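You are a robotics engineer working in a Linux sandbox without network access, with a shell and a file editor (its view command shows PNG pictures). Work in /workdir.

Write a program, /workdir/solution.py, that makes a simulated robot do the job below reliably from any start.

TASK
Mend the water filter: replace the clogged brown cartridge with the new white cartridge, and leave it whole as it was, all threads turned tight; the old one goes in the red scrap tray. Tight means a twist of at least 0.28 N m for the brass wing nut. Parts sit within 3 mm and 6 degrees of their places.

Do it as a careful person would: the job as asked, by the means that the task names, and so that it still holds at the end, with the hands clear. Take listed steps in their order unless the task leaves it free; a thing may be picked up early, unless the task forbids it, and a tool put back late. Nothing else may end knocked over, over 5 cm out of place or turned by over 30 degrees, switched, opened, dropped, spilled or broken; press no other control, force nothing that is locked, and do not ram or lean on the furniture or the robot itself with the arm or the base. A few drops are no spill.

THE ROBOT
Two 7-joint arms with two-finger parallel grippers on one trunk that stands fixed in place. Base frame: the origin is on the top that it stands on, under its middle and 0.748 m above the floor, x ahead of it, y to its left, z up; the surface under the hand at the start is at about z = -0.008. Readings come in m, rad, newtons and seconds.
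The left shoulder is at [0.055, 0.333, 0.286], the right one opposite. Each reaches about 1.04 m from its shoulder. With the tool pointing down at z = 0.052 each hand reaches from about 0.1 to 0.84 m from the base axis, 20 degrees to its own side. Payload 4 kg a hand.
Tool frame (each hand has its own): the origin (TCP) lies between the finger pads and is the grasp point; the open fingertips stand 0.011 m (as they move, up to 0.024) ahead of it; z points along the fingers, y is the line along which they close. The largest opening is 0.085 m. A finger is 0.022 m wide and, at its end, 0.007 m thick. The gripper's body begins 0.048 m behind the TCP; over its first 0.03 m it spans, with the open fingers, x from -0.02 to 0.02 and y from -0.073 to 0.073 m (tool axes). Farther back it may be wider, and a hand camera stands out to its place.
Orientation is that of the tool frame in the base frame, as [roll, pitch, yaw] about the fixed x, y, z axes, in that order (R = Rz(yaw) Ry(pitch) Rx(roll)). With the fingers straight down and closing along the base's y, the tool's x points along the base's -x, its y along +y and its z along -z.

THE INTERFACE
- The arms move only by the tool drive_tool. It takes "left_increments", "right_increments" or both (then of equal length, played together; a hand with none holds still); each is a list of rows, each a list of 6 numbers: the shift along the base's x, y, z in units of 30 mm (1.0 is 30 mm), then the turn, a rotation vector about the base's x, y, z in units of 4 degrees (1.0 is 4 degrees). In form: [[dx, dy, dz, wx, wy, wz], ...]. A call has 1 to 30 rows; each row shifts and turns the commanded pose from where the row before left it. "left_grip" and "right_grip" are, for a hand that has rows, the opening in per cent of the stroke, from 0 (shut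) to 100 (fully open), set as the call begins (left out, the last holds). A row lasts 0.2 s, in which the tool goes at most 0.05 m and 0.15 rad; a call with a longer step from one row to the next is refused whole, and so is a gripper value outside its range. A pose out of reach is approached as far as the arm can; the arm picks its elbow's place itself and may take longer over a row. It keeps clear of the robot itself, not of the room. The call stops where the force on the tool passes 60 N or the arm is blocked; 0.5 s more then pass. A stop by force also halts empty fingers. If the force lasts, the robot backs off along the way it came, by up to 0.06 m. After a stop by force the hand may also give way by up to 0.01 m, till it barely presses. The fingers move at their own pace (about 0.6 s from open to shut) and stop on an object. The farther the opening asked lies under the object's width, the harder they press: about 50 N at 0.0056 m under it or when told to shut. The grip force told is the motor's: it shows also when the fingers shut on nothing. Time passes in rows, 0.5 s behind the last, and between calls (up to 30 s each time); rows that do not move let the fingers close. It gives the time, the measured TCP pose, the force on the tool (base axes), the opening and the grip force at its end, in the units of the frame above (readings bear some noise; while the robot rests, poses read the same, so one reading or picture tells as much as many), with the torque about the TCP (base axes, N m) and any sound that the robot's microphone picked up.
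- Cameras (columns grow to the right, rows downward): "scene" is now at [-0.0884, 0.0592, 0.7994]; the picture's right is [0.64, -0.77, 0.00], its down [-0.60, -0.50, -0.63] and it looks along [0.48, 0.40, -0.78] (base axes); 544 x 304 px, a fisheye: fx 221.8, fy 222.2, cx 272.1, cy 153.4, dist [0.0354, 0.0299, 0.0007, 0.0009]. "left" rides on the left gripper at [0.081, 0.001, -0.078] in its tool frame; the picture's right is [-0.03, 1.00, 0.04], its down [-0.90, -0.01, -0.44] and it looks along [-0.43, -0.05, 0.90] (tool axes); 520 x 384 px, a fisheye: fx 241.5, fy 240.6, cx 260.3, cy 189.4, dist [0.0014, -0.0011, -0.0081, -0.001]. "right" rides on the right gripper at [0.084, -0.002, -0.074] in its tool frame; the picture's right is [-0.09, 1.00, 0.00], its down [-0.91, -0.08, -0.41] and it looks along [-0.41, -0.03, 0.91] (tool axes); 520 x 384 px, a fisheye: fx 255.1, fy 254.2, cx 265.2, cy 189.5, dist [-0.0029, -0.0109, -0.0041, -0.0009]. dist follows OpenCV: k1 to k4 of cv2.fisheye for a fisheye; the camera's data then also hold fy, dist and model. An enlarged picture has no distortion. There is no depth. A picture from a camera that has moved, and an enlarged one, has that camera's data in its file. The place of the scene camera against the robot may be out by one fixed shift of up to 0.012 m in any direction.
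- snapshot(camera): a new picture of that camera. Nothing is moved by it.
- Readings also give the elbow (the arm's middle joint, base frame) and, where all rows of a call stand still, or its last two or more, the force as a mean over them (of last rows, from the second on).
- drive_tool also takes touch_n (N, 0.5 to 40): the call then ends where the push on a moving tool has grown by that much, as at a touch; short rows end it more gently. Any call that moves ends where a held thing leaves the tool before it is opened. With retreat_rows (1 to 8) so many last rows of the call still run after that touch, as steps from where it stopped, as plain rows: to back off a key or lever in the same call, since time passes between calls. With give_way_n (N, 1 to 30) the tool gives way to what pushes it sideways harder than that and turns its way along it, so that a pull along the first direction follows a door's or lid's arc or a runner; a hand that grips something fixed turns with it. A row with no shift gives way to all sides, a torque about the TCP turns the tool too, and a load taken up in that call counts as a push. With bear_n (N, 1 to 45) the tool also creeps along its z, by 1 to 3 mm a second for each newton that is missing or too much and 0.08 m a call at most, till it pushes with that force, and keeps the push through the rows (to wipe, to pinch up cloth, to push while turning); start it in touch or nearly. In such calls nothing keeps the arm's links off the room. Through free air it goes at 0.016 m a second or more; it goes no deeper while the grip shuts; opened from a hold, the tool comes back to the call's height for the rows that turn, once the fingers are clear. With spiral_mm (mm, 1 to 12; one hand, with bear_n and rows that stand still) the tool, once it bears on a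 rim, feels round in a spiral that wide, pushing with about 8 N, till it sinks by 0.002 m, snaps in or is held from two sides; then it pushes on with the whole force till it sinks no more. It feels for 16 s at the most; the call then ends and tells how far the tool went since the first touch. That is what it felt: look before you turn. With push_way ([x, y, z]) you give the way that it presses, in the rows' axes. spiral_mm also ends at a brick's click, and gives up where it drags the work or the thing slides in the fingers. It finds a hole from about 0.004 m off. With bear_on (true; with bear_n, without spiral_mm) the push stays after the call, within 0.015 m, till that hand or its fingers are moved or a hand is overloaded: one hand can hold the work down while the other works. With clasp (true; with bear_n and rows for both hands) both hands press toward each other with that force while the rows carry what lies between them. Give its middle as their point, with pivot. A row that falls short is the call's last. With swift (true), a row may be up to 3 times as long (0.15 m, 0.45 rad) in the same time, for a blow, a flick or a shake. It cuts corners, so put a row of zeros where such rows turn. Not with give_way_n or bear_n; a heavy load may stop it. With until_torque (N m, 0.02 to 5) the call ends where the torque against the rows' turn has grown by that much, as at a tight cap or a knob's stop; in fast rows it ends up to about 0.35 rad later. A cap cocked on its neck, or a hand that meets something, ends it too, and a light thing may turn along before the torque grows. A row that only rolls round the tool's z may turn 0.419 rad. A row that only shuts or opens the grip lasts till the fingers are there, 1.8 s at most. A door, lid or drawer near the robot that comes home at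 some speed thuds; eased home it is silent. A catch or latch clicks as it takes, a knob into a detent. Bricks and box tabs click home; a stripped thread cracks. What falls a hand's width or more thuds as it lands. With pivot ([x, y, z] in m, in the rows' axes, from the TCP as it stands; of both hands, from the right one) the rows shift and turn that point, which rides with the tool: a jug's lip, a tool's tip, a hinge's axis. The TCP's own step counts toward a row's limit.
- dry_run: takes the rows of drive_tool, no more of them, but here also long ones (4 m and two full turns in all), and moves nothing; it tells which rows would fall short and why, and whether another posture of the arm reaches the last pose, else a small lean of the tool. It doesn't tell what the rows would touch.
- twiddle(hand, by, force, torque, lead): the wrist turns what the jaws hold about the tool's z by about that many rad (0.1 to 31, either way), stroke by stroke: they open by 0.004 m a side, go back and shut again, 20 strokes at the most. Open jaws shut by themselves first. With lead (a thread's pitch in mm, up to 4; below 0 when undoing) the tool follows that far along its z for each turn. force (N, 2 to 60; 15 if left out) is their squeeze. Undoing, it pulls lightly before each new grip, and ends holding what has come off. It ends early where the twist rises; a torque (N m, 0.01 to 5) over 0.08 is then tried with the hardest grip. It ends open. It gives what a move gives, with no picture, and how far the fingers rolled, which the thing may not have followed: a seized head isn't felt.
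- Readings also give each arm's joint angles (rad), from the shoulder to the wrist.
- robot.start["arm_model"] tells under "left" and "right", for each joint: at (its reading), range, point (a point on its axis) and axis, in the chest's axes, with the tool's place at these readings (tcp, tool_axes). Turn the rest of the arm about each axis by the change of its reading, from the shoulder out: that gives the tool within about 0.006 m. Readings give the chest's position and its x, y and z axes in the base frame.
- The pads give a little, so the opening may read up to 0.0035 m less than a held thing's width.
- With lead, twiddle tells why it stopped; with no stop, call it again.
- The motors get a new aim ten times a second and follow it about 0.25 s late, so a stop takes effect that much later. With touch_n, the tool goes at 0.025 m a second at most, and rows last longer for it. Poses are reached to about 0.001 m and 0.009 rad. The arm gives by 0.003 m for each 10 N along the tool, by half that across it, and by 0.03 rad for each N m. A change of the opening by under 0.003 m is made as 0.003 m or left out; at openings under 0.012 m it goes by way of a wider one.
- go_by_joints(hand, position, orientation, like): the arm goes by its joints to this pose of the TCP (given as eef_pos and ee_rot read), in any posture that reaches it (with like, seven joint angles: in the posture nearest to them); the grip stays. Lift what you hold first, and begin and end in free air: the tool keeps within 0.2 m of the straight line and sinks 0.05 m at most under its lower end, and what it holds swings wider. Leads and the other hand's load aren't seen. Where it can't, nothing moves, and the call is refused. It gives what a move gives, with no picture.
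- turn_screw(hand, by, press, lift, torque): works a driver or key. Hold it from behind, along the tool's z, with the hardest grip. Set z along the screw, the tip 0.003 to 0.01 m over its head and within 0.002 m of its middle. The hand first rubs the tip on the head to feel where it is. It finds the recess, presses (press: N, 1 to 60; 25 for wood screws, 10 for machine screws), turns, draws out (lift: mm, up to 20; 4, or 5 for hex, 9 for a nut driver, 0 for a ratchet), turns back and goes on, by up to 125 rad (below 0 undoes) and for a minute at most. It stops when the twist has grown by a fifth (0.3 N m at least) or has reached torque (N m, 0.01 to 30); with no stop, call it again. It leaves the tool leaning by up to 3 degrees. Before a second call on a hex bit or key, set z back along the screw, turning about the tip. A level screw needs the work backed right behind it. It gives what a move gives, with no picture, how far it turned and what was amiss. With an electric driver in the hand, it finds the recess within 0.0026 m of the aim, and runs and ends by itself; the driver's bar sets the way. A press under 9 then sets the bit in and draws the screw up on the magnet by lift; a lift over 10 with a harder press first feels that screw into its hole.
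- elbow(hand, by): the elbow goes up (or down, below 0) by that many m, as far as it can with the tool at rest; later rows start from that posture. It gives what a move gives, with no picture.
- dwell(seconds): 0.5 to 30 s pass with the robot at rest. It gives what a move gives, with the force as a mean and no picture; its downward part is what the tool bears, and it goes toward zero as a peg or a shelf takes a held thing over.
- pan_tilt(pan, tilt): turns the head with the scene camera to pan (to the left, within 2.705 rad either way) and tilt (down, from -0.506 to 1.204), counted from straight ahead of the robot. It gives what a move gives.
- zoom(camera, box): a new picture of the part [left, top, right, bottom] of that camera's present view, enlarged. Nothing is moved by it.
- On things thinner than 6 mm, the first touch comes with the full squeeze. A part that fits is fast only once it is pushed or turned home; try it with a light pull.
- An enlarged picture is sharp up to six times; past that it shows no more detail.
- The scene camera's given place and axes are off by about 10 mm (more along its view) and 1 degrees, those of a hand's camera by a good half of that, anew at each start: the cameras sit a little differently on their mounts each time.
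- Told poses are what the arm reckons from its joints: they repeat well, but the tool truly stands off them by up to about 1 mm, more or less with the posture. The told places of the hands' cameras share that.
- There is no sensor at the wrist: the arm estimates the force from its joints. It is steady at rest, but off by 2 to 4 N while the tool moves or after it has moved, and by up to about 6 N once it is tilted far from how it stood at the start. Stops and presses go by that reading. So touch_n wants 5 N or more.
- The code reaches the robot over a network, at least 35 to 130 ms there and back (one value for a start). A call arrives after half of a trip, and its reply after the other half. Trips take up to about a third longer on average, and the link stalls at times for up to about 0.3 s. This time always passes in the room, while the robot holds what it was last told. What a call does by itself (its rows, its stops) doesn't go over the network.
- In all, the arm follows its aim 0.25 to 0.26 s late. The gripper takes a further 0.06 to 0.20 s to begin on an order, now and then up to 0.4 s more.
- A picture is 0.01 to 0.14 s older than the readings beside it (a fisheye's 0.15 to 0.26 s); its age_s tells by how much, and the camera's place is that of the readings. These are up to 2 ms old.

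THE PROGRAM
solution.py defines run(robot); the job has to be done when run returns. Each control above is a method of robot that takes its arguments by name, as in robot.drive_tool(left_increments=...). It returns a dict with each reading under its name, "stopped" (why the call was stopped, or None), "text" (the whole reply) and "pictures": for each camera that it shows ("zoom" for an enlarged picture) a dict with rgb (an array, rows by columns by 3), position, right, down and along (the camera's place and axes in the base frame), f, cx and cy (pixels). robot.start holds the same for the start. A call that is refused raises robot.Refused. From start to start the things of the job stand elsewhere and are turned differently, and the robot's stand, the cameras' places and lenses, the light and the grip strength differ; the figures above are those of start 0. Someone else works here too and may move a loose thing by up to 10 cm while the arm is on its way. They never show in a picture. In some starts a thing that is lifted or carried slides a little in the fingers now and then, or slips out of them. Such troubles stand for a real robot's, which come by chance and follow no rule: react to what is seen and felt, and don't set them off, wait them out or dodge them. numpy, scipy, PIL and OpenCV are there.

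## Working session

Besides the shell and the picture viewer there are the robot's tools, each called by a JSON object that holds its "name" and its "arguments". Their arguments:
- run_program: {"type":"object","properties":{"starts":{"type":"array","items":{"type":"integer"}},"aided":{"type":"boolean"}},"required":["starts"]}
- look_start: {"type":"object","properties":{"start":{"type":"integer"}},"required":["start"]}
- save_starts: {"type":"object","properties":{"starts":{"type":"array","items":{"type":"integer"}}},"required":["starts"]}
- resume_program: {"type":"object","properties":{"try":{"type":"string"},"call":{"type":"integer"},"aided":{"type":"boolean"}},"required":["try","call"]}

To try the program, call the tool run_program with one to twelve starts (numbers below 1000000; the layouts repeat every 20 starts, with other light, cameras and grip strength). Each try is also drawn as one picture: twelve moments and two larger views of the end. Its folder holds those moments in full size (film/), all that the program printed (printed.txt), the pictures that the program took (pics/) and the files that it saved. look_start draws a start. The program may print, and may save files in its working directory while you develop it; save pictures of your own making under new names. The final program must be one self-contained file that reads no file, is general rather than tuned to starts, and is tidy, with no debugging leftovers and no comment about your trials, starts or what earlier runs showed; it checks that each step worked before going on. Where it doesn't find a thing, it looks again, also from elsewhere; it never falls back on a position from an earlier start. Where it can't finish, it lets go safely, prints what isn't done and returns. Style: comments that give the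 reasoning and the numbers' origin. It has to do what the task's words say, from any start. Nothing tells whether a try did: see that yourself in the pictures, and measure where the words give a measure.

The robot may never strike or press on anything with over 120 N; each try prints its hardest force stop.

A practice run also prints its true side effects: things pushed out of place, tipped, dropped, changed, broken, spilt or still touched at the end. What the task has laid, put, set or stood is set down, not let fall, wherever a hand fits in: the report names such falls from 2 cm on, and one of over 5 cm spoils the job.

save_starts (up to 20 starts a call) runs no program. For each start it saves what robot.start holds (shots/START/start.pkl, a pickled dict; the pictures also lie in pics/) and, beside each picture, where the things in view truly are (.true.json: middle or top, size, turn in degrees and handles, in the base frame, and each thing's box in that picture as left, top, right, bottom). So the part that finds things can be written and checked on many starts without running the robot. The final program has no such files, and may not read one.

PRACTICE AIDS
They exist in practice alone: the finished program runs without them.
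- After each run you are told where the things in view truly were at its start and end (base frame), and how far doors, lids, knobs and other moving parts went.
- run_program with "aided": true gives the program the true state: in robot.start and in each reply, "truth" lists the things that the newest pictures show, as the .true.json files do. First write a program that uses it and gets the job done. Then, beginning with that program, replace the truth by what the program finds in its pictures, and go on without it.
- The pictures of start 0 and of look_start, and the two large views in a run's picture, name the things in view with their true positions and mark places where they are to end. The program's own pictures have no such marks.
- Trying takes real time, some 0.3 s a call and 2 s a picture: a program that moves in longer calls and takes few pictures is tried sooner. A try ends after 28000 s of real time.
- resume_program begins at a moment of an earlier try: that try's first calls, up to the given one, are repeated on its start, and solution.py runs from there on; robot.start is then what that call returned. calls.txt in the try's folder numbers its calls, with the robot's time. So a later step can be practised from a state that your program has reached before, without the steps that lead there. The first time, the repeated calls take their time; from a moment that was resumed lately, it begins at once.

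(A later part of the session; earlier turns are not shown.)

```bash
cd /workdir && cat src/p4_job.py
```

```text
# ---------------------------------------------------------------- the job

FILTER, TABLE, TRAY, IN_HAND = "on the filter", "on the table", "in the tray", "in the hand"
ROD_TOP = 0.193  # above the table, at size 1
PITCH = 0.00125  # of the M8 rod
# The hub grips best 22.5 degrees off the wings. With the hand that far ahead in
# the way that it turns, the wings bear on the fingers as soon as the hub slips.
LEAD = math.pi / 8
SURE = 0.6  # share of a part's edges that must be found; on other things they reach about 0.5


class Part:
    """A loose part. Lengths are given in mm at size 1, heights from its foot:

    grip: the width where it is held; floor: what the fingertips must stay above;
    seat: its foot above the table when fitted; entry: where the rod's tip has to find its hole;
    leans: the tool's leans that suit it, the best first."""

    def __init__(self, name, shape, place, leans, **lengths):
        self.name, self.shape, self.place, self.leans = name, shape, place, leans
        self.lengths, self.pose = lengths, None

    def size(self, name):
        return self.lengths[name] / 1000 * self.pose.scale

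    @property
    def top(self):
        return self.pose.to_base(self.lengths["height"] / 1000 * UP)

    @property
    def hold(self):
        """The TCP's height over the foot in the grip."""
        return self.size("floor") + 0.002 + fingertip(self.size("grip"))


def recognise(shape, guess, view, span, freedom=slack(0.005, 0.002)):
    """The upright part near the guess that fits the view best, and the share of its edges found."""
    found = []
    for pose in candidates(HUB if shape is NUT else shape, guess, view, span):
        if shape is NUT:
            pose, _ = fit(HUB, pose, [view], freedom, (3, 2))
            turned = (pose._replace(R=turn(yaw * UP)) for yaw in np.linspace(0, math.pi, 18, endpoint=False))
            pose, _ = max((fit(NUT, trial, [view], slack(0, yaw=0.1), (3,)) for trial in turned), key=lambda f: f[1])
        found.append(fit(shape, pose, [view], freedom + slack(0, yaw=0.1 * (shape is NUT)), (4, 2.5, 1.5, 1.5)))
    return max(found, key=lambda f: f[1])


class Job:
    def __init__(self, robot):
        self.robot = robot
        self.arms = [Arm(robot, side) for side in ("left", "right")]
        self.arm = None  # the one at work; the other waits, raised
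        self.facing = bearing(sum(arm.tool.p for arm in self.arms))
        # The rod stands 56 mm out of a cartridge and the palm is 48 mm behind the TCP,
        # so a hand has to lean for a good hold on one.
        cartridge = dict(height=92, radius=27, grip=54, floor=55, seat=45, entry=0)
        self.old = Part("old cartridge", CARTRIDGE, FILTER, (0.6, 0.8), **cartridge)
        self.new = Part("new cartridge", CARTRIDGE, TABLE, (0.6, 0.8), **cartridge)
        self.cap = Part("cap", CAP, FILTER, (0,), height=24, radius=22, grip=24, floor=12, seat=129, entry=0)
        self.dome = Part("dome", DOME, FILTER, (0, 0.3), height=135, radius=41, grip=34, floor=117, seat=45, entry=113)
        self.nut = Part("wing nut", NUT, FILTER, (0,), height=22, radius=19, grip=16.5, floor=0, seat=180, entry=0)
        self.parts = [self.nut, self.dome, self.cap, self.old, self.new]
        self.base = None  # the filter's axis at the table's height, with its size factor
        self.tray = None  # corners of its rim
        self.bare = self.walls = None  # places on the table that are free; borders of what else stands there
        self.held = self.in_hand = None  # the part in the hand and its pose in the tool frame

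    @property
    def table(self):
        return self.base.p[2]

    # ------------------------------------------------------------ room to move

    def posts(self, skip=None):
        """All that a hand must keep clear of, as upright cylinders: x, y, radius, top."""
        posts = [(*self.base.p[:2], 0.085, 0.04), (*self.base.p[:2], 0.05, 0.06), (-0.01, 0.0, 0.06, 1.0)]  # mast
        posts += [(*arm.shoulder[:2], 0.05, 0.35 if arm is self.arm else 1.0) for arm in self.arms]
        if skip is not FILTER:
            posts.append((*self.base.p[:2], 0.005, 0.21))
        posts += [(*part.top[:2], part.size("radius"), part.top[2]) for part in self.parts
                  if part.pose and part is not skip and part.place not in (IN_HAND, skip)]
        if self.tray is not None:
            posts += [(*(a + share * (b - a))[:2], 0.02, 0.035) for a, b in zip(self.tray, np.roll(self.tray, 1, axis=0))
                      for share in (0, 0.25, 0.5, 0.75)]
        return np.vstack([posts, self.walls])

    def stance(self, arm, point, lean, yaws=None, ahead=0.0, skip=None, up_to=0.0):
        """The best tool pose with the TCP `ahead` m short of a point, as (cost, pose), or None.

        The arm must also reach from there straight up to the height `up_to`."""
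        # Balls round the open fingers, the palm, the wrist and the camera: x, y, z, radius in the tool frame.
        balls = np.array([(0, side * y, z, radius) for side in (1, -1) for y, z, radius in
                          ((0.045, 0.005, 0.013), (0.052, -0.025, 0.02), (0.05, -0.065, 0.026))]
                         + [(0, 0, -z, 0.048) for z in (0.115, 0.17, 0.22, 0.27, 0.31)] + [(0.082, 0, -0.09, 0.032)])
        posts, options = self.posts(skip), []
        for yaw in yaws or bearing(point - arm.shoulder) + np.linspace(-2.4, 2.4, 25):
            pose = Pose(point - ahead * heading(yaw), pointing(yaw, lean))
            low, high = arm.posture(pose), arm.posture(pose._replace(p=at(pose.p, max(up_to, pose.p[2]))))
            if low is None or high is None:
                continue
            middles = pose.to_base(balls[:, :3])[:, None]
            gaps = np.hypot(np.maximum(apart(middles, posts) - posts[:, 2], 0), np.maximum(middles[..., 2] - posts[:, 3], 0))
            room = (gaps - balls[:, 3:]).min()
            # First comes room, up to 35 mm; then a wrist and an elbow near the middle of their ranges.
            strain = 0.3 * abs(low[6]) + 0.5 * abs(low[4]) + 2 * max(0.5 - low[5], 0) + 2 * max(0.9 - high[3], 0)
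            options.append((150 * max(0.035 - room, 0) + strain, pose))
        return min(options, key=lambda option: option[0], default=None)

    def pose_for(self, *args, **options):
        stance = self.stance(self.arm, *args, **options)
        if stance is None:
            raise Mishap(f"a place is out of the {self.arm.side} arm's reach")
        return stance[1]

    def carry_height(self):
        """The TCP's height at which the fingers, or what they hold, pass 3 cm over the rod."""
        return self.table + ROD_TOP * self.base.scale + 0.03 + (self.held.hold if self.held else 0.045)

    def rise(self):
        high = self.arm.raised(self.arm.aim, self.carry_height())
        if high.p[2] > self.arm.aim.p[2] + 0.002:
            self.arm.move(high)

    def travel(self, pose):
        """Up, and over everything to a place above the pose."""
        self.rise()
        self.arm.swing(self.arm.raised(pose, self.carry_height()))

    def raise_arm(self, arm):
        """Upright over its base, out of the way of the other arm and of the head's view."""
        arm.swing(Pose(arm.shoulder + 0.4 * heading(self.facing) + 0.5 * UP, pointing(self.facing, 0.85)))

    def use(self, arm):
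        if arm is not self.arm and self.arm is not None:
            self.rise()
            self.raise_arm(self.arm)
        self.arm = arm

    # ------------------------------------------------------------ looking

    def overlook(self, place, lean=0.0):
        """A wide view of a place from the carrying height. The hand stays short of it,
        by more if it leans or is full, so as not to hide it."""
        ahead = (0.09 if self.held else 0.04) + 0.13 * lean
        self.travel(self.pose_for(at(place, self.table + 0.28), lean, ahead=ahead))
        if not self.arm.calibrated:
            self.arm.calibrate()
        return self.arm.look(at(place, self.table + 0.03), 0.17)

    def survey(self):
        """With the head: where the filter, the tray and the new cartridge roughly are, and where the table is free."""
        for arm in sorted(self.arms, key=lambda arm: -arm.tool.p[2]):
            self.raise_arm(arm)
        self.robot.pan_tilt(pan=self.facing, tilt=1.0)
        self.robot.dwell(seconds=0.5)
        lens = self.robot.start["pictures"]["scene"]
        wide = enlarge(self.robot, "scene", lens, UP, 1.0)
        sightings = filter_sightings(wide)
        if not sightings:
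            raise Mishap("the filter is not to be seen")
        self.base = Pose(sightings[0])
        self.tray = tray_outline(wide, self.base.p, 0.5)
        near = enlarge(self.robot, "scene", lens, wide.camera.to_own(self.base.p), 0.36)
        pose, share = recognise(CARTRIDGE, self.base, near, 0.36, slack(0.01, size=0.05))
        self.new.pose = pose
        plan = Plan(wide, AHEAD, 0.75)
        bare = plan.bare()
        self.bare = plan.places[::4, ::4][bare[::4, ::4]]
        # Whatever is neither table nor a known thing counts as a wall as high as the leaflet.
        known = [(self.base.p, 0.11, 0.04), (self.base.p, 0.07, 0.2), (self.tray.mean(axis=0), 0.125, 0.0),
                 (self.new.pose.p, 0.05, 0.1), (np.zeros(3), 0.1, 0.0)] + [(arm.shoulder, 0.1, 0.4) for arm in self.arms]
        for place, radius, top in known:
            for height in np.linspace(0, top, 8):
                bare |= apart(plan.places + (wide.eye - plan.places) * height / wide.eye[2], place) < radius
        other = cv2.morphologyEx((~bare).astype(np.uint8), cv2.MORPH_OPEN, np.ones((9, 9)))
        border = np.vstack([c[::4, 0] for c in cv2.findContours(other, cv2.RETR_LIST, cv2.CHAIN_APPROX_NONE)[0]])
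        self.walls = np.c_[plan.places[border[:, 1], border[:, 0], :2], np.tile([0.005, 0.25], (len(border), 1))]

    def measure_filter(self):
        """With a hand camera from three sides: the filter's axis, height and size, and how the nut sits."""
        self.use(min(self.arms, key=lambda arm: abs(apart(arm.shoulder, self.base.p) - 0.45)))
        arm, seat = self.arm, self.dome.lengths["seat"] / 1000
        self.overlook(self.base.p)
        guess = self.base.shifted(seat * UP)
        view = arm.look(guess.to_base(0.135 * UP), 0.07)
        dome, share = max((recognise(KNOB_WITH_HUB, guess.shifted(lift * UP), view, 0.06, slack(0.005, 0.01))
                           for lift in np.linspace(-0.035, 0.025, 7)), key=lambda f: f[1])
        if share < 0.45:
            raise Mishap("the filter is not where it seemed to be")
        knob, views = dome.to_base(0.135 * UP), []
        arm.move(Pose(knob + 0.075 * UP, pointing(bearing(knob - arm.shoulder))))
        for angle in (1.4, -2.8, 1.4):
            arm.spin(angle)
            views.append(arm.look(knob, 0.045))
        # With the origin in the knob's top, a change of size doesn't move it.
        knob, _ = fit(KNOB_TOP, Pose(knob), views, slack(0.01, 0.01, size=0.05), (30, 20, 12, 8, 5, 3, 2, 1.5))
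        nut, _ = recognise(NUT, knob.shifted(0.001 * UP), views[-1], 0.003)
        self.nut.pose, share = fit(NUT, nut, views, slack(0.002, 0.002, yaw=0.1))
        if share < SURE:
            raise Mishap("the wing nut is not to be made out")
        self.base = knob.shifted(-self.nut.size("seat") * UP)
        for part in (self.dome, self.cap, self.old):
            part.pose = self.base.shifted(part.lengths["seat"] / 1000 * knob.scale * UP)
        self.new.pose = self.base._replace(p=at(self.new.pose.p, self.table))

    def update(self, view):
        """Someone may have moved things by up to 10 cm: look for all that should be in this view."""
        seen = []
        for part in self.parts:
            if part.place == TABLE and apart(part.pose.p, view.eye) < 0.3:
                pose, share = recognise(part.shape, part.pose, view, 0.13)
                others = [other.pose.p for other in self.parts if other.shape is part.shape and other is not part]
                if share > SURE and all(apart(pose.p, place) > 0.05 for place in others + [self.base.p]):
                    part.pose = pose._replace(p=at(pose.p, self.table))
                    seen.append(part)
        return seen

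    def sight(self, part, span=0.015):
        """Measure a standing part closely from where the hand is."""
        view = self.arm.look(part.top, part.size("radius") + 0.025)
        pose, share = recognise(part.shape, part.pose, view, span, slack(0.005, 0.003))
        if share < SURE:
            raise Mishap(f"the {part.name} is not where it was")
        part.pose = pose

    def check_hold(self):
        """Measure how the part sits in the fingers, as it may have slid."""
        part, arm = self.held, self.arm
        part.pose = arm.tool.carry(self.in_hand)
        view = arm.look(part.top, part.size("radius") + 0.025)
        yaw = 0.3 * (part is self.nut)
        guess = view.tool.carry(self.in_hand)
        pose, share = fit(part.shape, guess, [view], slack(0.003, 0.003, yaw=yaw), (12, 8, 5, 3, 2, 1.5))
        if share < 0.5:
            raise Mishap(f"the {part.name} sits badly in the fingers")
        self.in_hand = view.tool.relate(pose)

    # ------------------------------------------------------------ taking

    def choose(self, part, goal):
        """The arm and the lean that suit both taking the part and leaving it at its goal, or None."""
        ends = [(part.pose.p, part.place)]
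        if goal != TABLE:
            ends.append((self.base.p + part.size("seat") * UP if goal == FILTER else at(self.tray.mean(axis=0), self.table), goal))
        options = []
        for arm in self.arms:
            for rank, lean in enumerate(part.leans):
                stances = [self.stance(arm, foot + part.hold * UP, lean, **self.limits(part, place)) for foot, place in ends]
                if all(stances):
                    options.append((sum(cost for cost, _ in stances) + rank + (arm is not self.arm), arm, lean))
        return min(options, key=lambda option: option[0])[1:] if options else None

    def limits(self, part, place):
        """What a stance at this place may ignore, and how high the hand has to get over it."""
        clear = ROD_TOP * self.base.scale + 0.012 if place == FILTER else 0.06
        return dict(skip=FILTER if place == FILTER else part, up_to=self.table + clear + part.hold)

    def take(self, part, goal):
        if part.place == TABLE:
            self.use(self.choose(part, goal)[0])
            if part not in self.update(self.overlook(part.pose.p)):
                raise Mishap(f"the {part.name} is not to be seen")
        arm, self.lean = self.choose(part, goal)
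        self.use(arm)
        if not arm.calibrated:
            self.overlook(part.pose.p)

        def grasp(yaws):
            if part is self.nut:
                wings = bearing(part.pose.R[:, 0]) + (LEAD if part.place == FILTER else -LEAD)
                yaws = [yaws[0] + wrap(wings - yaws[0], math.pi)] if yaws else [wings, wings + math.pi]
            return self.pose_for(part.pose.p + part.hold * UP, self.lean, yaws, **self.limits(part, part.place))

        pose = grasp(None)
        self.travel(pose)
        arm.grip(part.size("grip") + 0.034)
        blocked = arm.lower(part.top[2] + 0.035)
        self.sight(part)
        pose = grasp([bearing(pose.R[:, 0])])
        arm.move(pose._replace(p=at(pose.p, arm.aim.p[2])))
        if blocked or arm.lower(pose.p[2]):
            raise Mishap(f"something is in the way to the {part.name}")
        self.close_on(part)
        self.held, self.in_hand = part, pose.relate(part.pose)
        if part is self.nut and part.place == FILTER:
            self.unscrew()
        part.place = IN_HAND
        arm.move(arm.aim.shifted(0.03 * UP), 0.005)

    def close_on(self, part):
        self.arm.grip(0)
        if not -0.0035 < self.arm.width - part.size("grip") < 0.002:
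            raise Mishap(f"the fingers did not close on the {part.name} as they should")

    # ------------------------------------------------------------ leaving

    def parking_spot(self):
        """A bare place near the filter, in easy reach, with room for the open hand all round."""
        posts = self.posts()
        room = (apart(self.bare[:, None], posts) - posts[:, 2] + 0.04 * (posts[:, 3] < 0.045)).min(axis=1)
        room[apart(self.bare, self.tray.mean(axis=0)) < 0.12] = 0
        awkward = np.maximum(np.abs(apart(self.bare, self.arm.shoulder) - 0.46) - 0.09, 0)
        return self.bare[np.argmax(np.minimum(room, 0.12) - awkward - 0.1 * apart(self.bare, self.base.p))]

    def bring(self, foot, place):
        """Carry the part to above where its foot is to stand."""
        self.travel(self.pose_for(foot + self.held.hold * UP, self.lean, **self.limits(self.held, place)))

    def line_up(self, foot):
        """Hold the part upright with its foot here. Returns the TCP's height over the foot."""
        self.check_hold()
        axis = self.arm.aim.R @ self.in_hand.R[:, 2]
        orientation = turn(np.cross(axis, UP)) @ self.arm.aim.R
        pose = Pose(foot - orientation @ self.in_hand.p, orientation)
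        self.arm.move(pose, 0.01)
        return pose.p[2] - foot[2]

    def let_go(self, place):
        """Open, lift off and see that the part stands."""
        arm, part = self.arm, self.held
        part.pose, part.place, self.held = arm.tool.carry(self.in_hand), place, None
        part.pose = part.pose._replace(R=turn(bearing(part.pose.R[:, 0]) * UP))
        arm.grip(part.size("grip") + 0.034)
        arm.move(arm.aim._replace(p=at(arm.aim.p, part.top[2] + 0.035)), 0.01)
        self.sight(part)

    def set_down(self, goal):
        arm, part = self.arm, self.held
        if goal == TRAY:
            view = self.overlook(self.tray.mean(axis=0), self.lean)
            tray = tray_outline(view, at(self.tray.mean(axis=0), self.table), 0.25)
            if tray is None:
                raise Mishap("the tray is not to be seen")
            self.tray = tray
            foot = at(tray.mean(axis=0), self.table + 0.004)
        else:
            self.update(self.overlook(self.parking_spot(), self.lean))
            foot = at(self.parking_spot(), self.table)
        self.bring(foot, goal)
        if arm.lower(foot[2] + part.hold + 0.04):
            raise Mishap(f"something stands where the {part.name} is to go")
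        hang = self.line_up(foot + 0.035 * UP)
        arm.lower(foot[2] + hang + 0.005) or arm.lower(foot[2] + hang - 0.008, 6, 0.002)
        if abs(arm.tool.p[2] - hang - foot[2]) > 0.005:
            raise Mishap(f"the {part.name} found no footing")
        self.let_go(goal)

    def fit_on(self):
        """Slide the held part over the rod and down to its seat."""
        arm, part = self.arm, self.held
        seat, tip = self.table + part.size("seat"), self.table + ROD_TOP * self.base.scale
        # The nut only sinks as far as the thread's start, 5 mm under the rod's tip.
        rest = tip - 0.005 if part is self.nut else seat
        self.bring(at(self.base.p, seat), FILTER)
        hang = self.line_up(at(self.base.p, tip + 0.008))
        if part.size("entry"):
            entry = tip - part.size("entry")
            if arm.lower(entry + 0.012 + hang):
                raise Mishap(f"the {part.name} caught on something")
            hang = self.line_up(at(self.base.p, entry + 0.008))
        for _ in range(3):
            arm.lower(rest + hang + 0.004, 10, 0.003) or arm.lower(rest + hang - 0.008, 10, 0.002)
            if arm.tool.p[2] - hang < rest + 0.0015:
                break
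            arm.drive(rows=5, bear_n=12, spiral_mm=4)
            arm.aim = arm.tool
        else:
            raise Mishap(f"the {part.name} does not go down")
        if part is self.nut:
            self.screw_down(seat + hang)
        self.let_go(FILTER)
        if abs(part.pose.p[2] - seat) > 0.0025:
            raise Mishap(f"the {part.name} is not on its seat")

    # ------------------------------------------------------------ the thread

    def twist(self):
        """How far the upright hand is turned from the middle of its range."""
        return wrap(bearing(self.arm.aim.R[:, 0]) - bearing(self.base.p - self.arm.shoulder))

    def regrip(self, angle):
        """Open past the wings, go back by whole half turns and take the hub again."""
        self.arm.grip(0.05)
        self.arm.spin(angle)
        self.close_on(self.nut)

    def nut_is_free(self):
        """Pull by 4 mm: a free nut follows, while on its thread it holds the arm back with about 12 N."""
        arm, before = self.arm, self.arm.aim.p[2]
        arm.drive(0.004 * UP, rows=2)
        free = arm.tool.p[2] - before > 0.0032
        if not free:
            arm.drive(-0.004 * UP, rows=2)
        return free

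    def unscrew(self):
        stroke = max(math.pi / 2 - self.twist(), 0.2)
        for _ in range(24):
            self.arm.spin(stroke, PITCH * stroke / (2 * math.pi))
            if self.nut_is_free():
                return
            stroke = math.pi
            self.regrip(-stroke)
        raise Mishap("the wing nut does not come off")

    def screw_down(self, seated):
        arm = self.arm
        stroke = max(math.pi / 2 + self.twist(), 0.2)
        for _ in range(24):
            sink = min(PITCH * stroke / (2 * math.pi), max(arm.aim.p[2] - seated, 0))
            if arm.spin(-stroke, -sink, until_torque=0.45):
                return
            stroke = math.pi
            self.regrip(stroke)
        raise Mishap("the wing nut does not get tight")

    # ------------------------------------------------------------ all in order

    def recover(self, part):
        """After a mishap: keep what is still held; else open, and guess where the part has got to."""
        arm = self.arm
        arm.drive()
        if self.held and part.place == IN_HAND and abs(arm.width - part.size("grip")) < 0.0035:
            return
        if self.held:
            on_rod = apart(arm.tool.p, self.base.p) < 0.015
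            part.place, self.held = FILTER if on_rod else TABLE, None
            foot = self.base.p + part.size("seat") * UP if on_rod else at(arm.tool.p, self.table)
            part.pose = self.base._replace(p=foot + 0.008 * (on_rod and part is self.nut) * UP)
        arm.grip(part.size("grip") + 0.034)
        arm.look(part.top, 0.1)
        self.rise()

    def move(self, part, goal):
        for _ in range(3):
            try:
                if not self.held:
                    self.take(part, goal)
                return self.fit_on() if goal == FILTER else self.set_down(goal)
            except Mishap as mishap:
                print(f"Trying again: {mishap}"[:100])
                self.recover(part)
        raise Mishap(f"the {part.name} is not {goal}")

    def work(self):
        self.survey()
        self.measure_filter()
        for part, goal in [(self.nut, TABLE), (self.dome, TABLE), (self.cap, TABLE), (self.old, TRAY),
                           (self.new, FILTER), (self.cap, FILTER), (self.dome, FILTER), (self.nut, FILTER)]:
            self.move(part, goal)
        self.use(None)


def run(robot):
    Job(robot).work()
```

```bash
cd /workdir && cat dev/build.sh dev/tail.py dev/lg.sh dev/v.py dev/fits.py; ls runs | tail -30; df -h . | tail -1
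```

```text
#!/bin/bash
# build.sh [final] [extra files]
cd /workdir; cat src/p*.py > solution.py
[ "$1" = final ] || cat dev/tail.py "$@" >> solution.py
python -m py_compile solution.py && wc -l solution.py


# ======================= dev logging (not in the final program)
import pickle, traceback, sys, time, functools
np.set_printoptions(precision=4, suppress=True, linewidth=200)
_real_run = run
DEV = dict(views=[], lines=[], truth={}, n=0, job=None, clock=0)
NAMES = {'old cartridge': 'clogged brown cartridge', 'new cartridge': 'white cartridge', 'cap': 'black sealing cap', 'dome': 'clear filter dome', 'wing nut': 'brass wing nut'}
def L(*a): DEV['lines'].append(f"{DEV['n']:4d} {DEV['clock']:6.1f} " + ' '.join(str(x) for x in a))
def stack():
    f = sys._getframe(2); o = []
    while f:
        if f.f_code.co_name not in ('run', 'work', 'w', 'call', '<genexpr>', '<listcomp>', 'drive', '<module>') and f.f_globals is globals(): o.append(f.f_code.co_name)
        f = f.f_back
    return '/'.join(o[::-1])
class Spy:
    def __init__(s, r):
        s.r = r; s.start = r.start; s.Refused = r.Refused; s.note(r.start)
    def note(s, rep):
        for t in rep.get('truth', []):
            o = DEV['truth'].get(t['name']); DEV['truth'][t['name']] = t; j = DEV['job']
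            if o and 'centre' in t and j and not (j.held and NAMES[j.held.name] == t['name']) and np.linalg.norm(np.subtract(t['centre'], o['centre'])) > .004:
                L('   MOVED', t['name'], o['centre'], '->', t['centre'], 'tilt', t.get('tilt'))
    def __getattr__(s, name):
        def call(**kw):
            try: rep = getattr(s.r, name)(**kw)
            except s.r.Refused as e: L('REFUSED', name, e); raise
            DEV['n'] += 1; DEV['clock'] = rep.get('clock', DEV['clock']); s.note(rep)
            h = kw.get('hand') or ('left' if 'left_increments' in kw else 'right' if 'right_increments' in kw else None)
            if h and h + '_eef_pos' in rep:
                ex = [l for l in rep['text'].split('\n') if not l.startswith(('left_', 'right_', 'chest', 'head', 'clock', 'left joints', 'right joints'))]
                ex = ' '.join(ex).replace("the commanded pose now lies on the row's line, as far along as the tool got", '').replace('the force on the tool changed by as much as was asked', 'TOUCH')
                j = DEV['job']; t = j and j.held and DEV['truth'].get(NAMES[j.held.name]); tt = ''
                if t:
                    R = Rotation.from_euler('xyz', rep[h + '_ee_rot']).as_matrix()
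                    tt = f"held{np.round((np.array(t['centre']) - rep[h + '_eef_pos']) @ R * 1000).astype(int)} tilt{t.get('tilt')} yaw{round(wrap(t['yaw'] - math.degrees(bearing(R[:, 0])), 180))}"
                L(stack(), h[0], np.round(np.array(rep[h + '_eef_pos']) * 1000, 1), 'F', np.round(rep[h + '_ft_force']).astype(int), 'T', rep[h + '_torque'][2], 'w', round(rep[h + '_gripper_width'] * 1000, 1), 'q', np.round(rep[h + '_joint angles'], 1), tt, ex, rep['stopped'] or '')
            return rep
        return call
def wrap_fn(name, after, owner=None):
    f = getattr(owner, name) if owner else globals()[name]
    def w(*a, **k):
        r = f(*a, **k); after(r, *a, **k); return r
    setattr(owner, name, w) if owner else globals().__setitem__(name, w)
def shape_name(sh): return ([k for k, v in globals().items() if v is sh] or ['?'])[0]
def on_view(v, *a, **k):
    j = DEV['job']; v.dev = dict(n=DEV['n'], where=stack(), truth=dict(DEV['truth']), held=j.held and j.held.name, fits=[], parts={p.name: (p.place, p.pose and tuple(p.pose)) for p in j.parts}); DEV['views'].append(v)
wrap_fn('enlarge', on_view)
def on_fit(r, shape, guess, views, *a, **k):
    views = views if isinstance(views, list) else [views]
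    if 'recognise' in stack() or shape_name(shape) == '?' and len(views) < 2: return
    for v in views: v.dev['fits'].append((shape_name(shape), tuple(r[0]), r[1], tuple(guess)))
    L('   FIT', stack().split('/')[-1], shape_name(shape), np.round(r[0].p * 1000, 1), 'd', np.round((r[0].p - guess.p) * 1000, 1), 'tilt', round(math.degrees(math.acos(np.clip(r[0].R[2, 2], -1, 1))), 1), 's', round(r[0].scale, 3), 'share', round(r[1], 2))
wrap_fn('fit', on_fit); wrap_fn('recognise', on_fit)
wrap_fn('__init__', lambda r, j, *a: DEV.update(job=j), Job)
_print = print
def print(*a): L('PRINT', *a); _print(DEV['n'], *a)
def run(robot):
    try: _real_run(Spy(robot))
    except Exception: L(traceback.format_exc()); print(traceback.format_exc()[-150:])
    _print('end', DEV['n'], DEV['clock'])
    open('log.txt', 'w').write('\n'.join(DEV['lines']) + '\n')
    j = DEV['job']
    pickle.dump(dict(views=[dict(v.dev, focal=v.focal, centre=v.centre, camera=tuple(v.camera), tool=v.tool and tuple(v.tool), width=v.width) for v in DEV['views']],
                     base=j.base and tuple(j.base), tray=j.tray, walls=j.walls, bare=j.bare, truth=DEV['truth']), open('log.pkl', 'wb'))
#!/bin/bash
# lg.sh run from to [grep]
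awk -v a=$2 -v b=$3 '$1+0>=a && $1+0<=b && $1 ~ /^[0-9]+$/' /workdir/runs/$1/log.txt | grep -E "${4:-.}" | sed -E 's/move\///; s/ +/ /g; s/\[ /[/g; s/ \]/]/g; s/(stopped in row [0-9]+) \((left|right) hand\)(: [^;]*);.*/\1\3/; s/^ ?([0-9]+) [0-9.]+/\1/' | if [ -z "$Q" ]; then sed -E 's/ q \[[^]]*\]//'; else cat; fi | cut -c1-190
import pickle,glob,re,numpy as np,cv2
from PIL import Image, ImageDraw
np.set_printoptions(precision=4,suppress=True,linewidth=200)
def logs(pat):
    fs=sorted(glob.glob(f'/workdir/runs/{pat}/log.pkl'),key=lambda f:[int(x) for x in re.findall(r'\d+',f)])
    for f in fs: yield f.split('/')[-2],pickle.load(open(f,'rb'))
def sheet(ims,cols,size,out='/workdir/pics/m.png',names=None):
    o=[]
    for i,a in enumerate(ims):
        im=Image.fromarray(np.ascontiguousarray(a)).convert('RGB'); k=size/im.size[0]; im=im.resize((size,int(im.size[1]*k)),Image.LANCZOS)
        if names: ImageDraw.Draw(im).text((3,3),str(names[i]),fill=(255,0,255))
        o.append(im)
    h=max(i.size[1] for i in o); M=Image.new('RGB',(cols*size,-(-len(o)//cols)*h))
    for i,im in enumerate(o): M.paste(im,((i%cols)*size,(i//cols)*h))
    M.save(out)
def load(*parts):
    import sys
    g=sys._getframe(1).f_globals
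    for f in sorted(glob.glob('/workdir/src/p*.py')):
        if not parts or int(f.split('/')[-1][1]) in parts: exec(compile(open(f).read(),f,'exec'),g)
def draw(view,items,crop=None,k=2):
    im=cv2.resize(np.clip(view.rgb,0,255).astype(np.uint8),None,fx=k,fy=k,interpolation=cv2.INTER_CUBIC); allp=[]
    for P in items:
        uv=(view.project(P)+.5)*k-.5; allp.append(uv)
        for u in uv:
            if np.abs(u).max()<1e4: cv2.circle(im,(int(u[0]*16),int(u[1]*16)),16,(0,255,0),-1,cv2.LINE_AA,4)
    if crop and len(np.vstack(allp)):
        a=np.vstack(allp); c=(a.min(0)+a.max(0))/2; h=int(min((a.max(0)-a.min(0)).max()/2*crop+4,im.shape[0]//2)); c=np.clip(c,h,im.shape[0]-h).astype(int)
        im=im[c[1]-h:c[1]+h,c[0]-h:c[0]+h]
    return im
def vis(shape,pose,view): return pose.to_base(shape.visible_edges(pose,view)[0])
def runviews(run,g):
    """views of a run logged by tail.py; g = globals() with the program loaded"""
    L=pickle.load(open(f'/workdir/runs/{run}/log.pkl','rb')); out=[]
    class Lazy(g['View']):
        def __init__(s): pass
        @property
        def rgb(s):
            if s._rgb is None: s._rgb=np.asarray(Image.open(s.file).convert('RGB'),np.float32)
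            return s._rgb
    for d,f in zip(L['views'],sorted(glob.glob(f'/workdir/runs/{run}/pics/*_zoom.png'),key=lambda f:int(f.split('/')[-1].split('_')[0]))):
        v=Lazy(); v.file=f; v._rgb=None; v.__dict__.update(d); v.camera=g['Pose'](*d['camera']); v.tool=d['tool'] and g['Pose'](*d['tool']); v.run=run; out.append(v)
    return L,out
def runs(pat): return [f.split('/')[-2] for f in sorted(glob.glob(f'/workdir/runs/{pat}/log.txt'),key=lambda f:[int(x) for x in re.findall(r'\d+',f)])]
# fits.py runpattern [regex on where/shape | n-n] [cols] [size] [crop]: overlays of logged fits
from v import *
import sys
load(0,1,2)
a=sys.argv[1:]+[None]*5; ims=[];n=[]
for run in runs(a[0]):
    L,vs=runviews(run,globals())
    for v in vs:
        fs=[f for f in v.fits if f[0]!='?']
        tag=f"{run[4:].replace('start','')} n{v.n} {v.where} {v.held} "+' '.join(f'{f[0]}:{f[2]:.2f}' for f in fs)
        if a[1] and not re.search(a[1],tag): continue
        it=[vis(globals()[f[0]],Pose(*f[1]),v) for f in fs]
        ims.append(draw(v,it or [np.zeros((0,3))],float(a[4] or 0))); n.append(tag.replace('move/','').replace('/look','').replace('None',''))
print(len(ims)); sheet(ims,int(a[2] or 5),int(a[3] or 380),names=n)
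010_start16
010_start17
010_start19
010_start2
010_start4
010_start6
010_start7
010_start8
011_start1
012_start1
013_start1
014_start1
015_start101
015_start102
015_start111
016_start101
016_start102
016_start111
017_start100
017_start102
017_start103
017_start104
017_start105
017_start106
017_start107
017_start108
017_start109
017_start110
017_start111
017_start116
/dev/vda        252G  2.1G   80G   3% /
```

```bash
cd /workdir && for r in runs/017_*; do echo "== $r"; grep -E "PRINT|MOVED|REFUSED|left the tool" $r/log.txt | sed -E 's/ q \[[^]]*\]//; s/ +/ /g' | cut -c1-230; done
```

```text
== runs/017_start100
 168 285.7 move/set_down/lower/move l [314.4 66.2 231.8] F [1 0 1] T 0.06 w 0.0 held[ 1 1 219] tilt0 yaw-76 heard: thud stopped in row 4 (left hand): the held thing left the tool; the commanded pose is now the measured one stopped
 168 285.7 PRINT Trying again: the left arm stopped: stopped in row 4 (left hand): the held thing left the tool; the 
 187 318.3 move/set_down/overlook/travel/rise/move l [314. 66.2 248. ] F [1 0 1] T -0.09 w 0.0 held[ 0 -1 237] tilt0 yaw-52 heard: thud stopped in row 10 (left hand): the held thing left the tool; the commanded pose is now the mea
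 187 318.3 PRINT Trying again: the left arm stopped: stopped in row 10 (left hand): the held thing left the tool; the
 207 354.6 move/set_down/overlook/travel/swing l [257.8 124.1 272.3] F [0 1 0] T -0.02 w 0.0 held[-54 2 263] tilt153 yaw-61 heard: thud stopped (left hand): the held thing left the tool; the commanded pose is now the measured one 
 207 354.6 PRINT Trying again: the left arm stopped: stopped (left hand): the held thing left the tool; the commanded
 211 357.8 PRINT ^^^^^^^^^^
== runs/017_start102
 230 400.6 move/fit_on/bring/travel/rise/move l [ 284.9 -229.9 306.1] F [-3 -2 -4] T 0.25 w 14.5 held[-130 5 235] tilt0 yaw-32 heard: thud stopped in row 11 (left hand): the held thing left the tool; the commanded pose is now the 
 230 400.6 PRINT Trying again: the left arm stopped: stopped in row 11 (left hand): the held thing left the tool; the
 330 589.0 move/fit_on/bring/travel/swing l [212.4 -90.5 252.5] F [-2 2 2] T 0.06 w 0.0 held[ 3 -1 251] tilt0 yaw23 heard: thud stopped (left hand): the held thing left the tool; the commanded pose is now the measured one stopped 
 330 589.0 PRINT Trying again: the left arm stopped: stopped (left hand): the held thing left the tool; the commanded
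== runs/017_start103
== runs/017_start104
 25 38.3 PRINT olution.py", line 763, in measure_filter
== runs/017_start105
 270 485.6 move/take/move l [ 9.8 -174.8 162.7] F [-3 0 0] T -0.25 w 0.0 held[ 1 0 103] tilt0 yaw-45 stopped in row 6 (left hand): the held thing left the tool; the commanded pose is now the measured one stopped in row 6 (left han
 270 485.6 PRINT Trying again: the left arm stopped: stopped in row 6 (left hand): the held thing left the tool; the 
== runs/017_start106
 136 230.3 move/set_down/overlook/travel/rise/move l [502.4 77.3 313.9] F [ 1 -1 0] T -0.09 w 0.0 held[ 0 0 208] tilt0 yaw34 stopped in row 6 (left hand): the held thing left the tool; the commanded pose is now the measured one st
 136 230.3 PRINT Trying again: the left arm stopped: stopped in row 6 (left hand): the held thing left the tool; the 
 149 244.6 move/take/move l [501.8 78.1 211.5] F [1 0 0] T -0.19 w 0.0 held[ 2 0 105] tilt0 yaw34 stopped in row 6 (left hand): the held thing left the tool; the commanded pose is now the measured one stopped in row 6 (left hand):
 149 244.6 PRINT Trying again: the left arm stopped: stopped in row 6 (left hand): the held thing left the tool; the 
 270 454.8 REFUSED go_by_joints it found no way there; nothing moved
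 270 454.8 PRINT ~~~~~~~~~~~~^^
== runs/017_start107
== runs/017_start108
== runs/017_start109
 177 307.4 PRINT Trying again: the old cartridge sits badly in the fingers
 187 331.5 PRINT Trying again: the old cartridge sits badly in the fingers
 202 362.2 MOVED clogged brown cartridge [0.223, 0.215, 0.048] -> [0.22, 0.214, 0.045] tilt 0
== runs/017_start110
== runs/017_start111
 265 460.6 PRINT in swing
== runs/017_start116
 220 373.2 REFUSED go_by_joints it found no way there; nothing moved
 220 373.2 PRINT ~~~~~~~~~~~~^^
```

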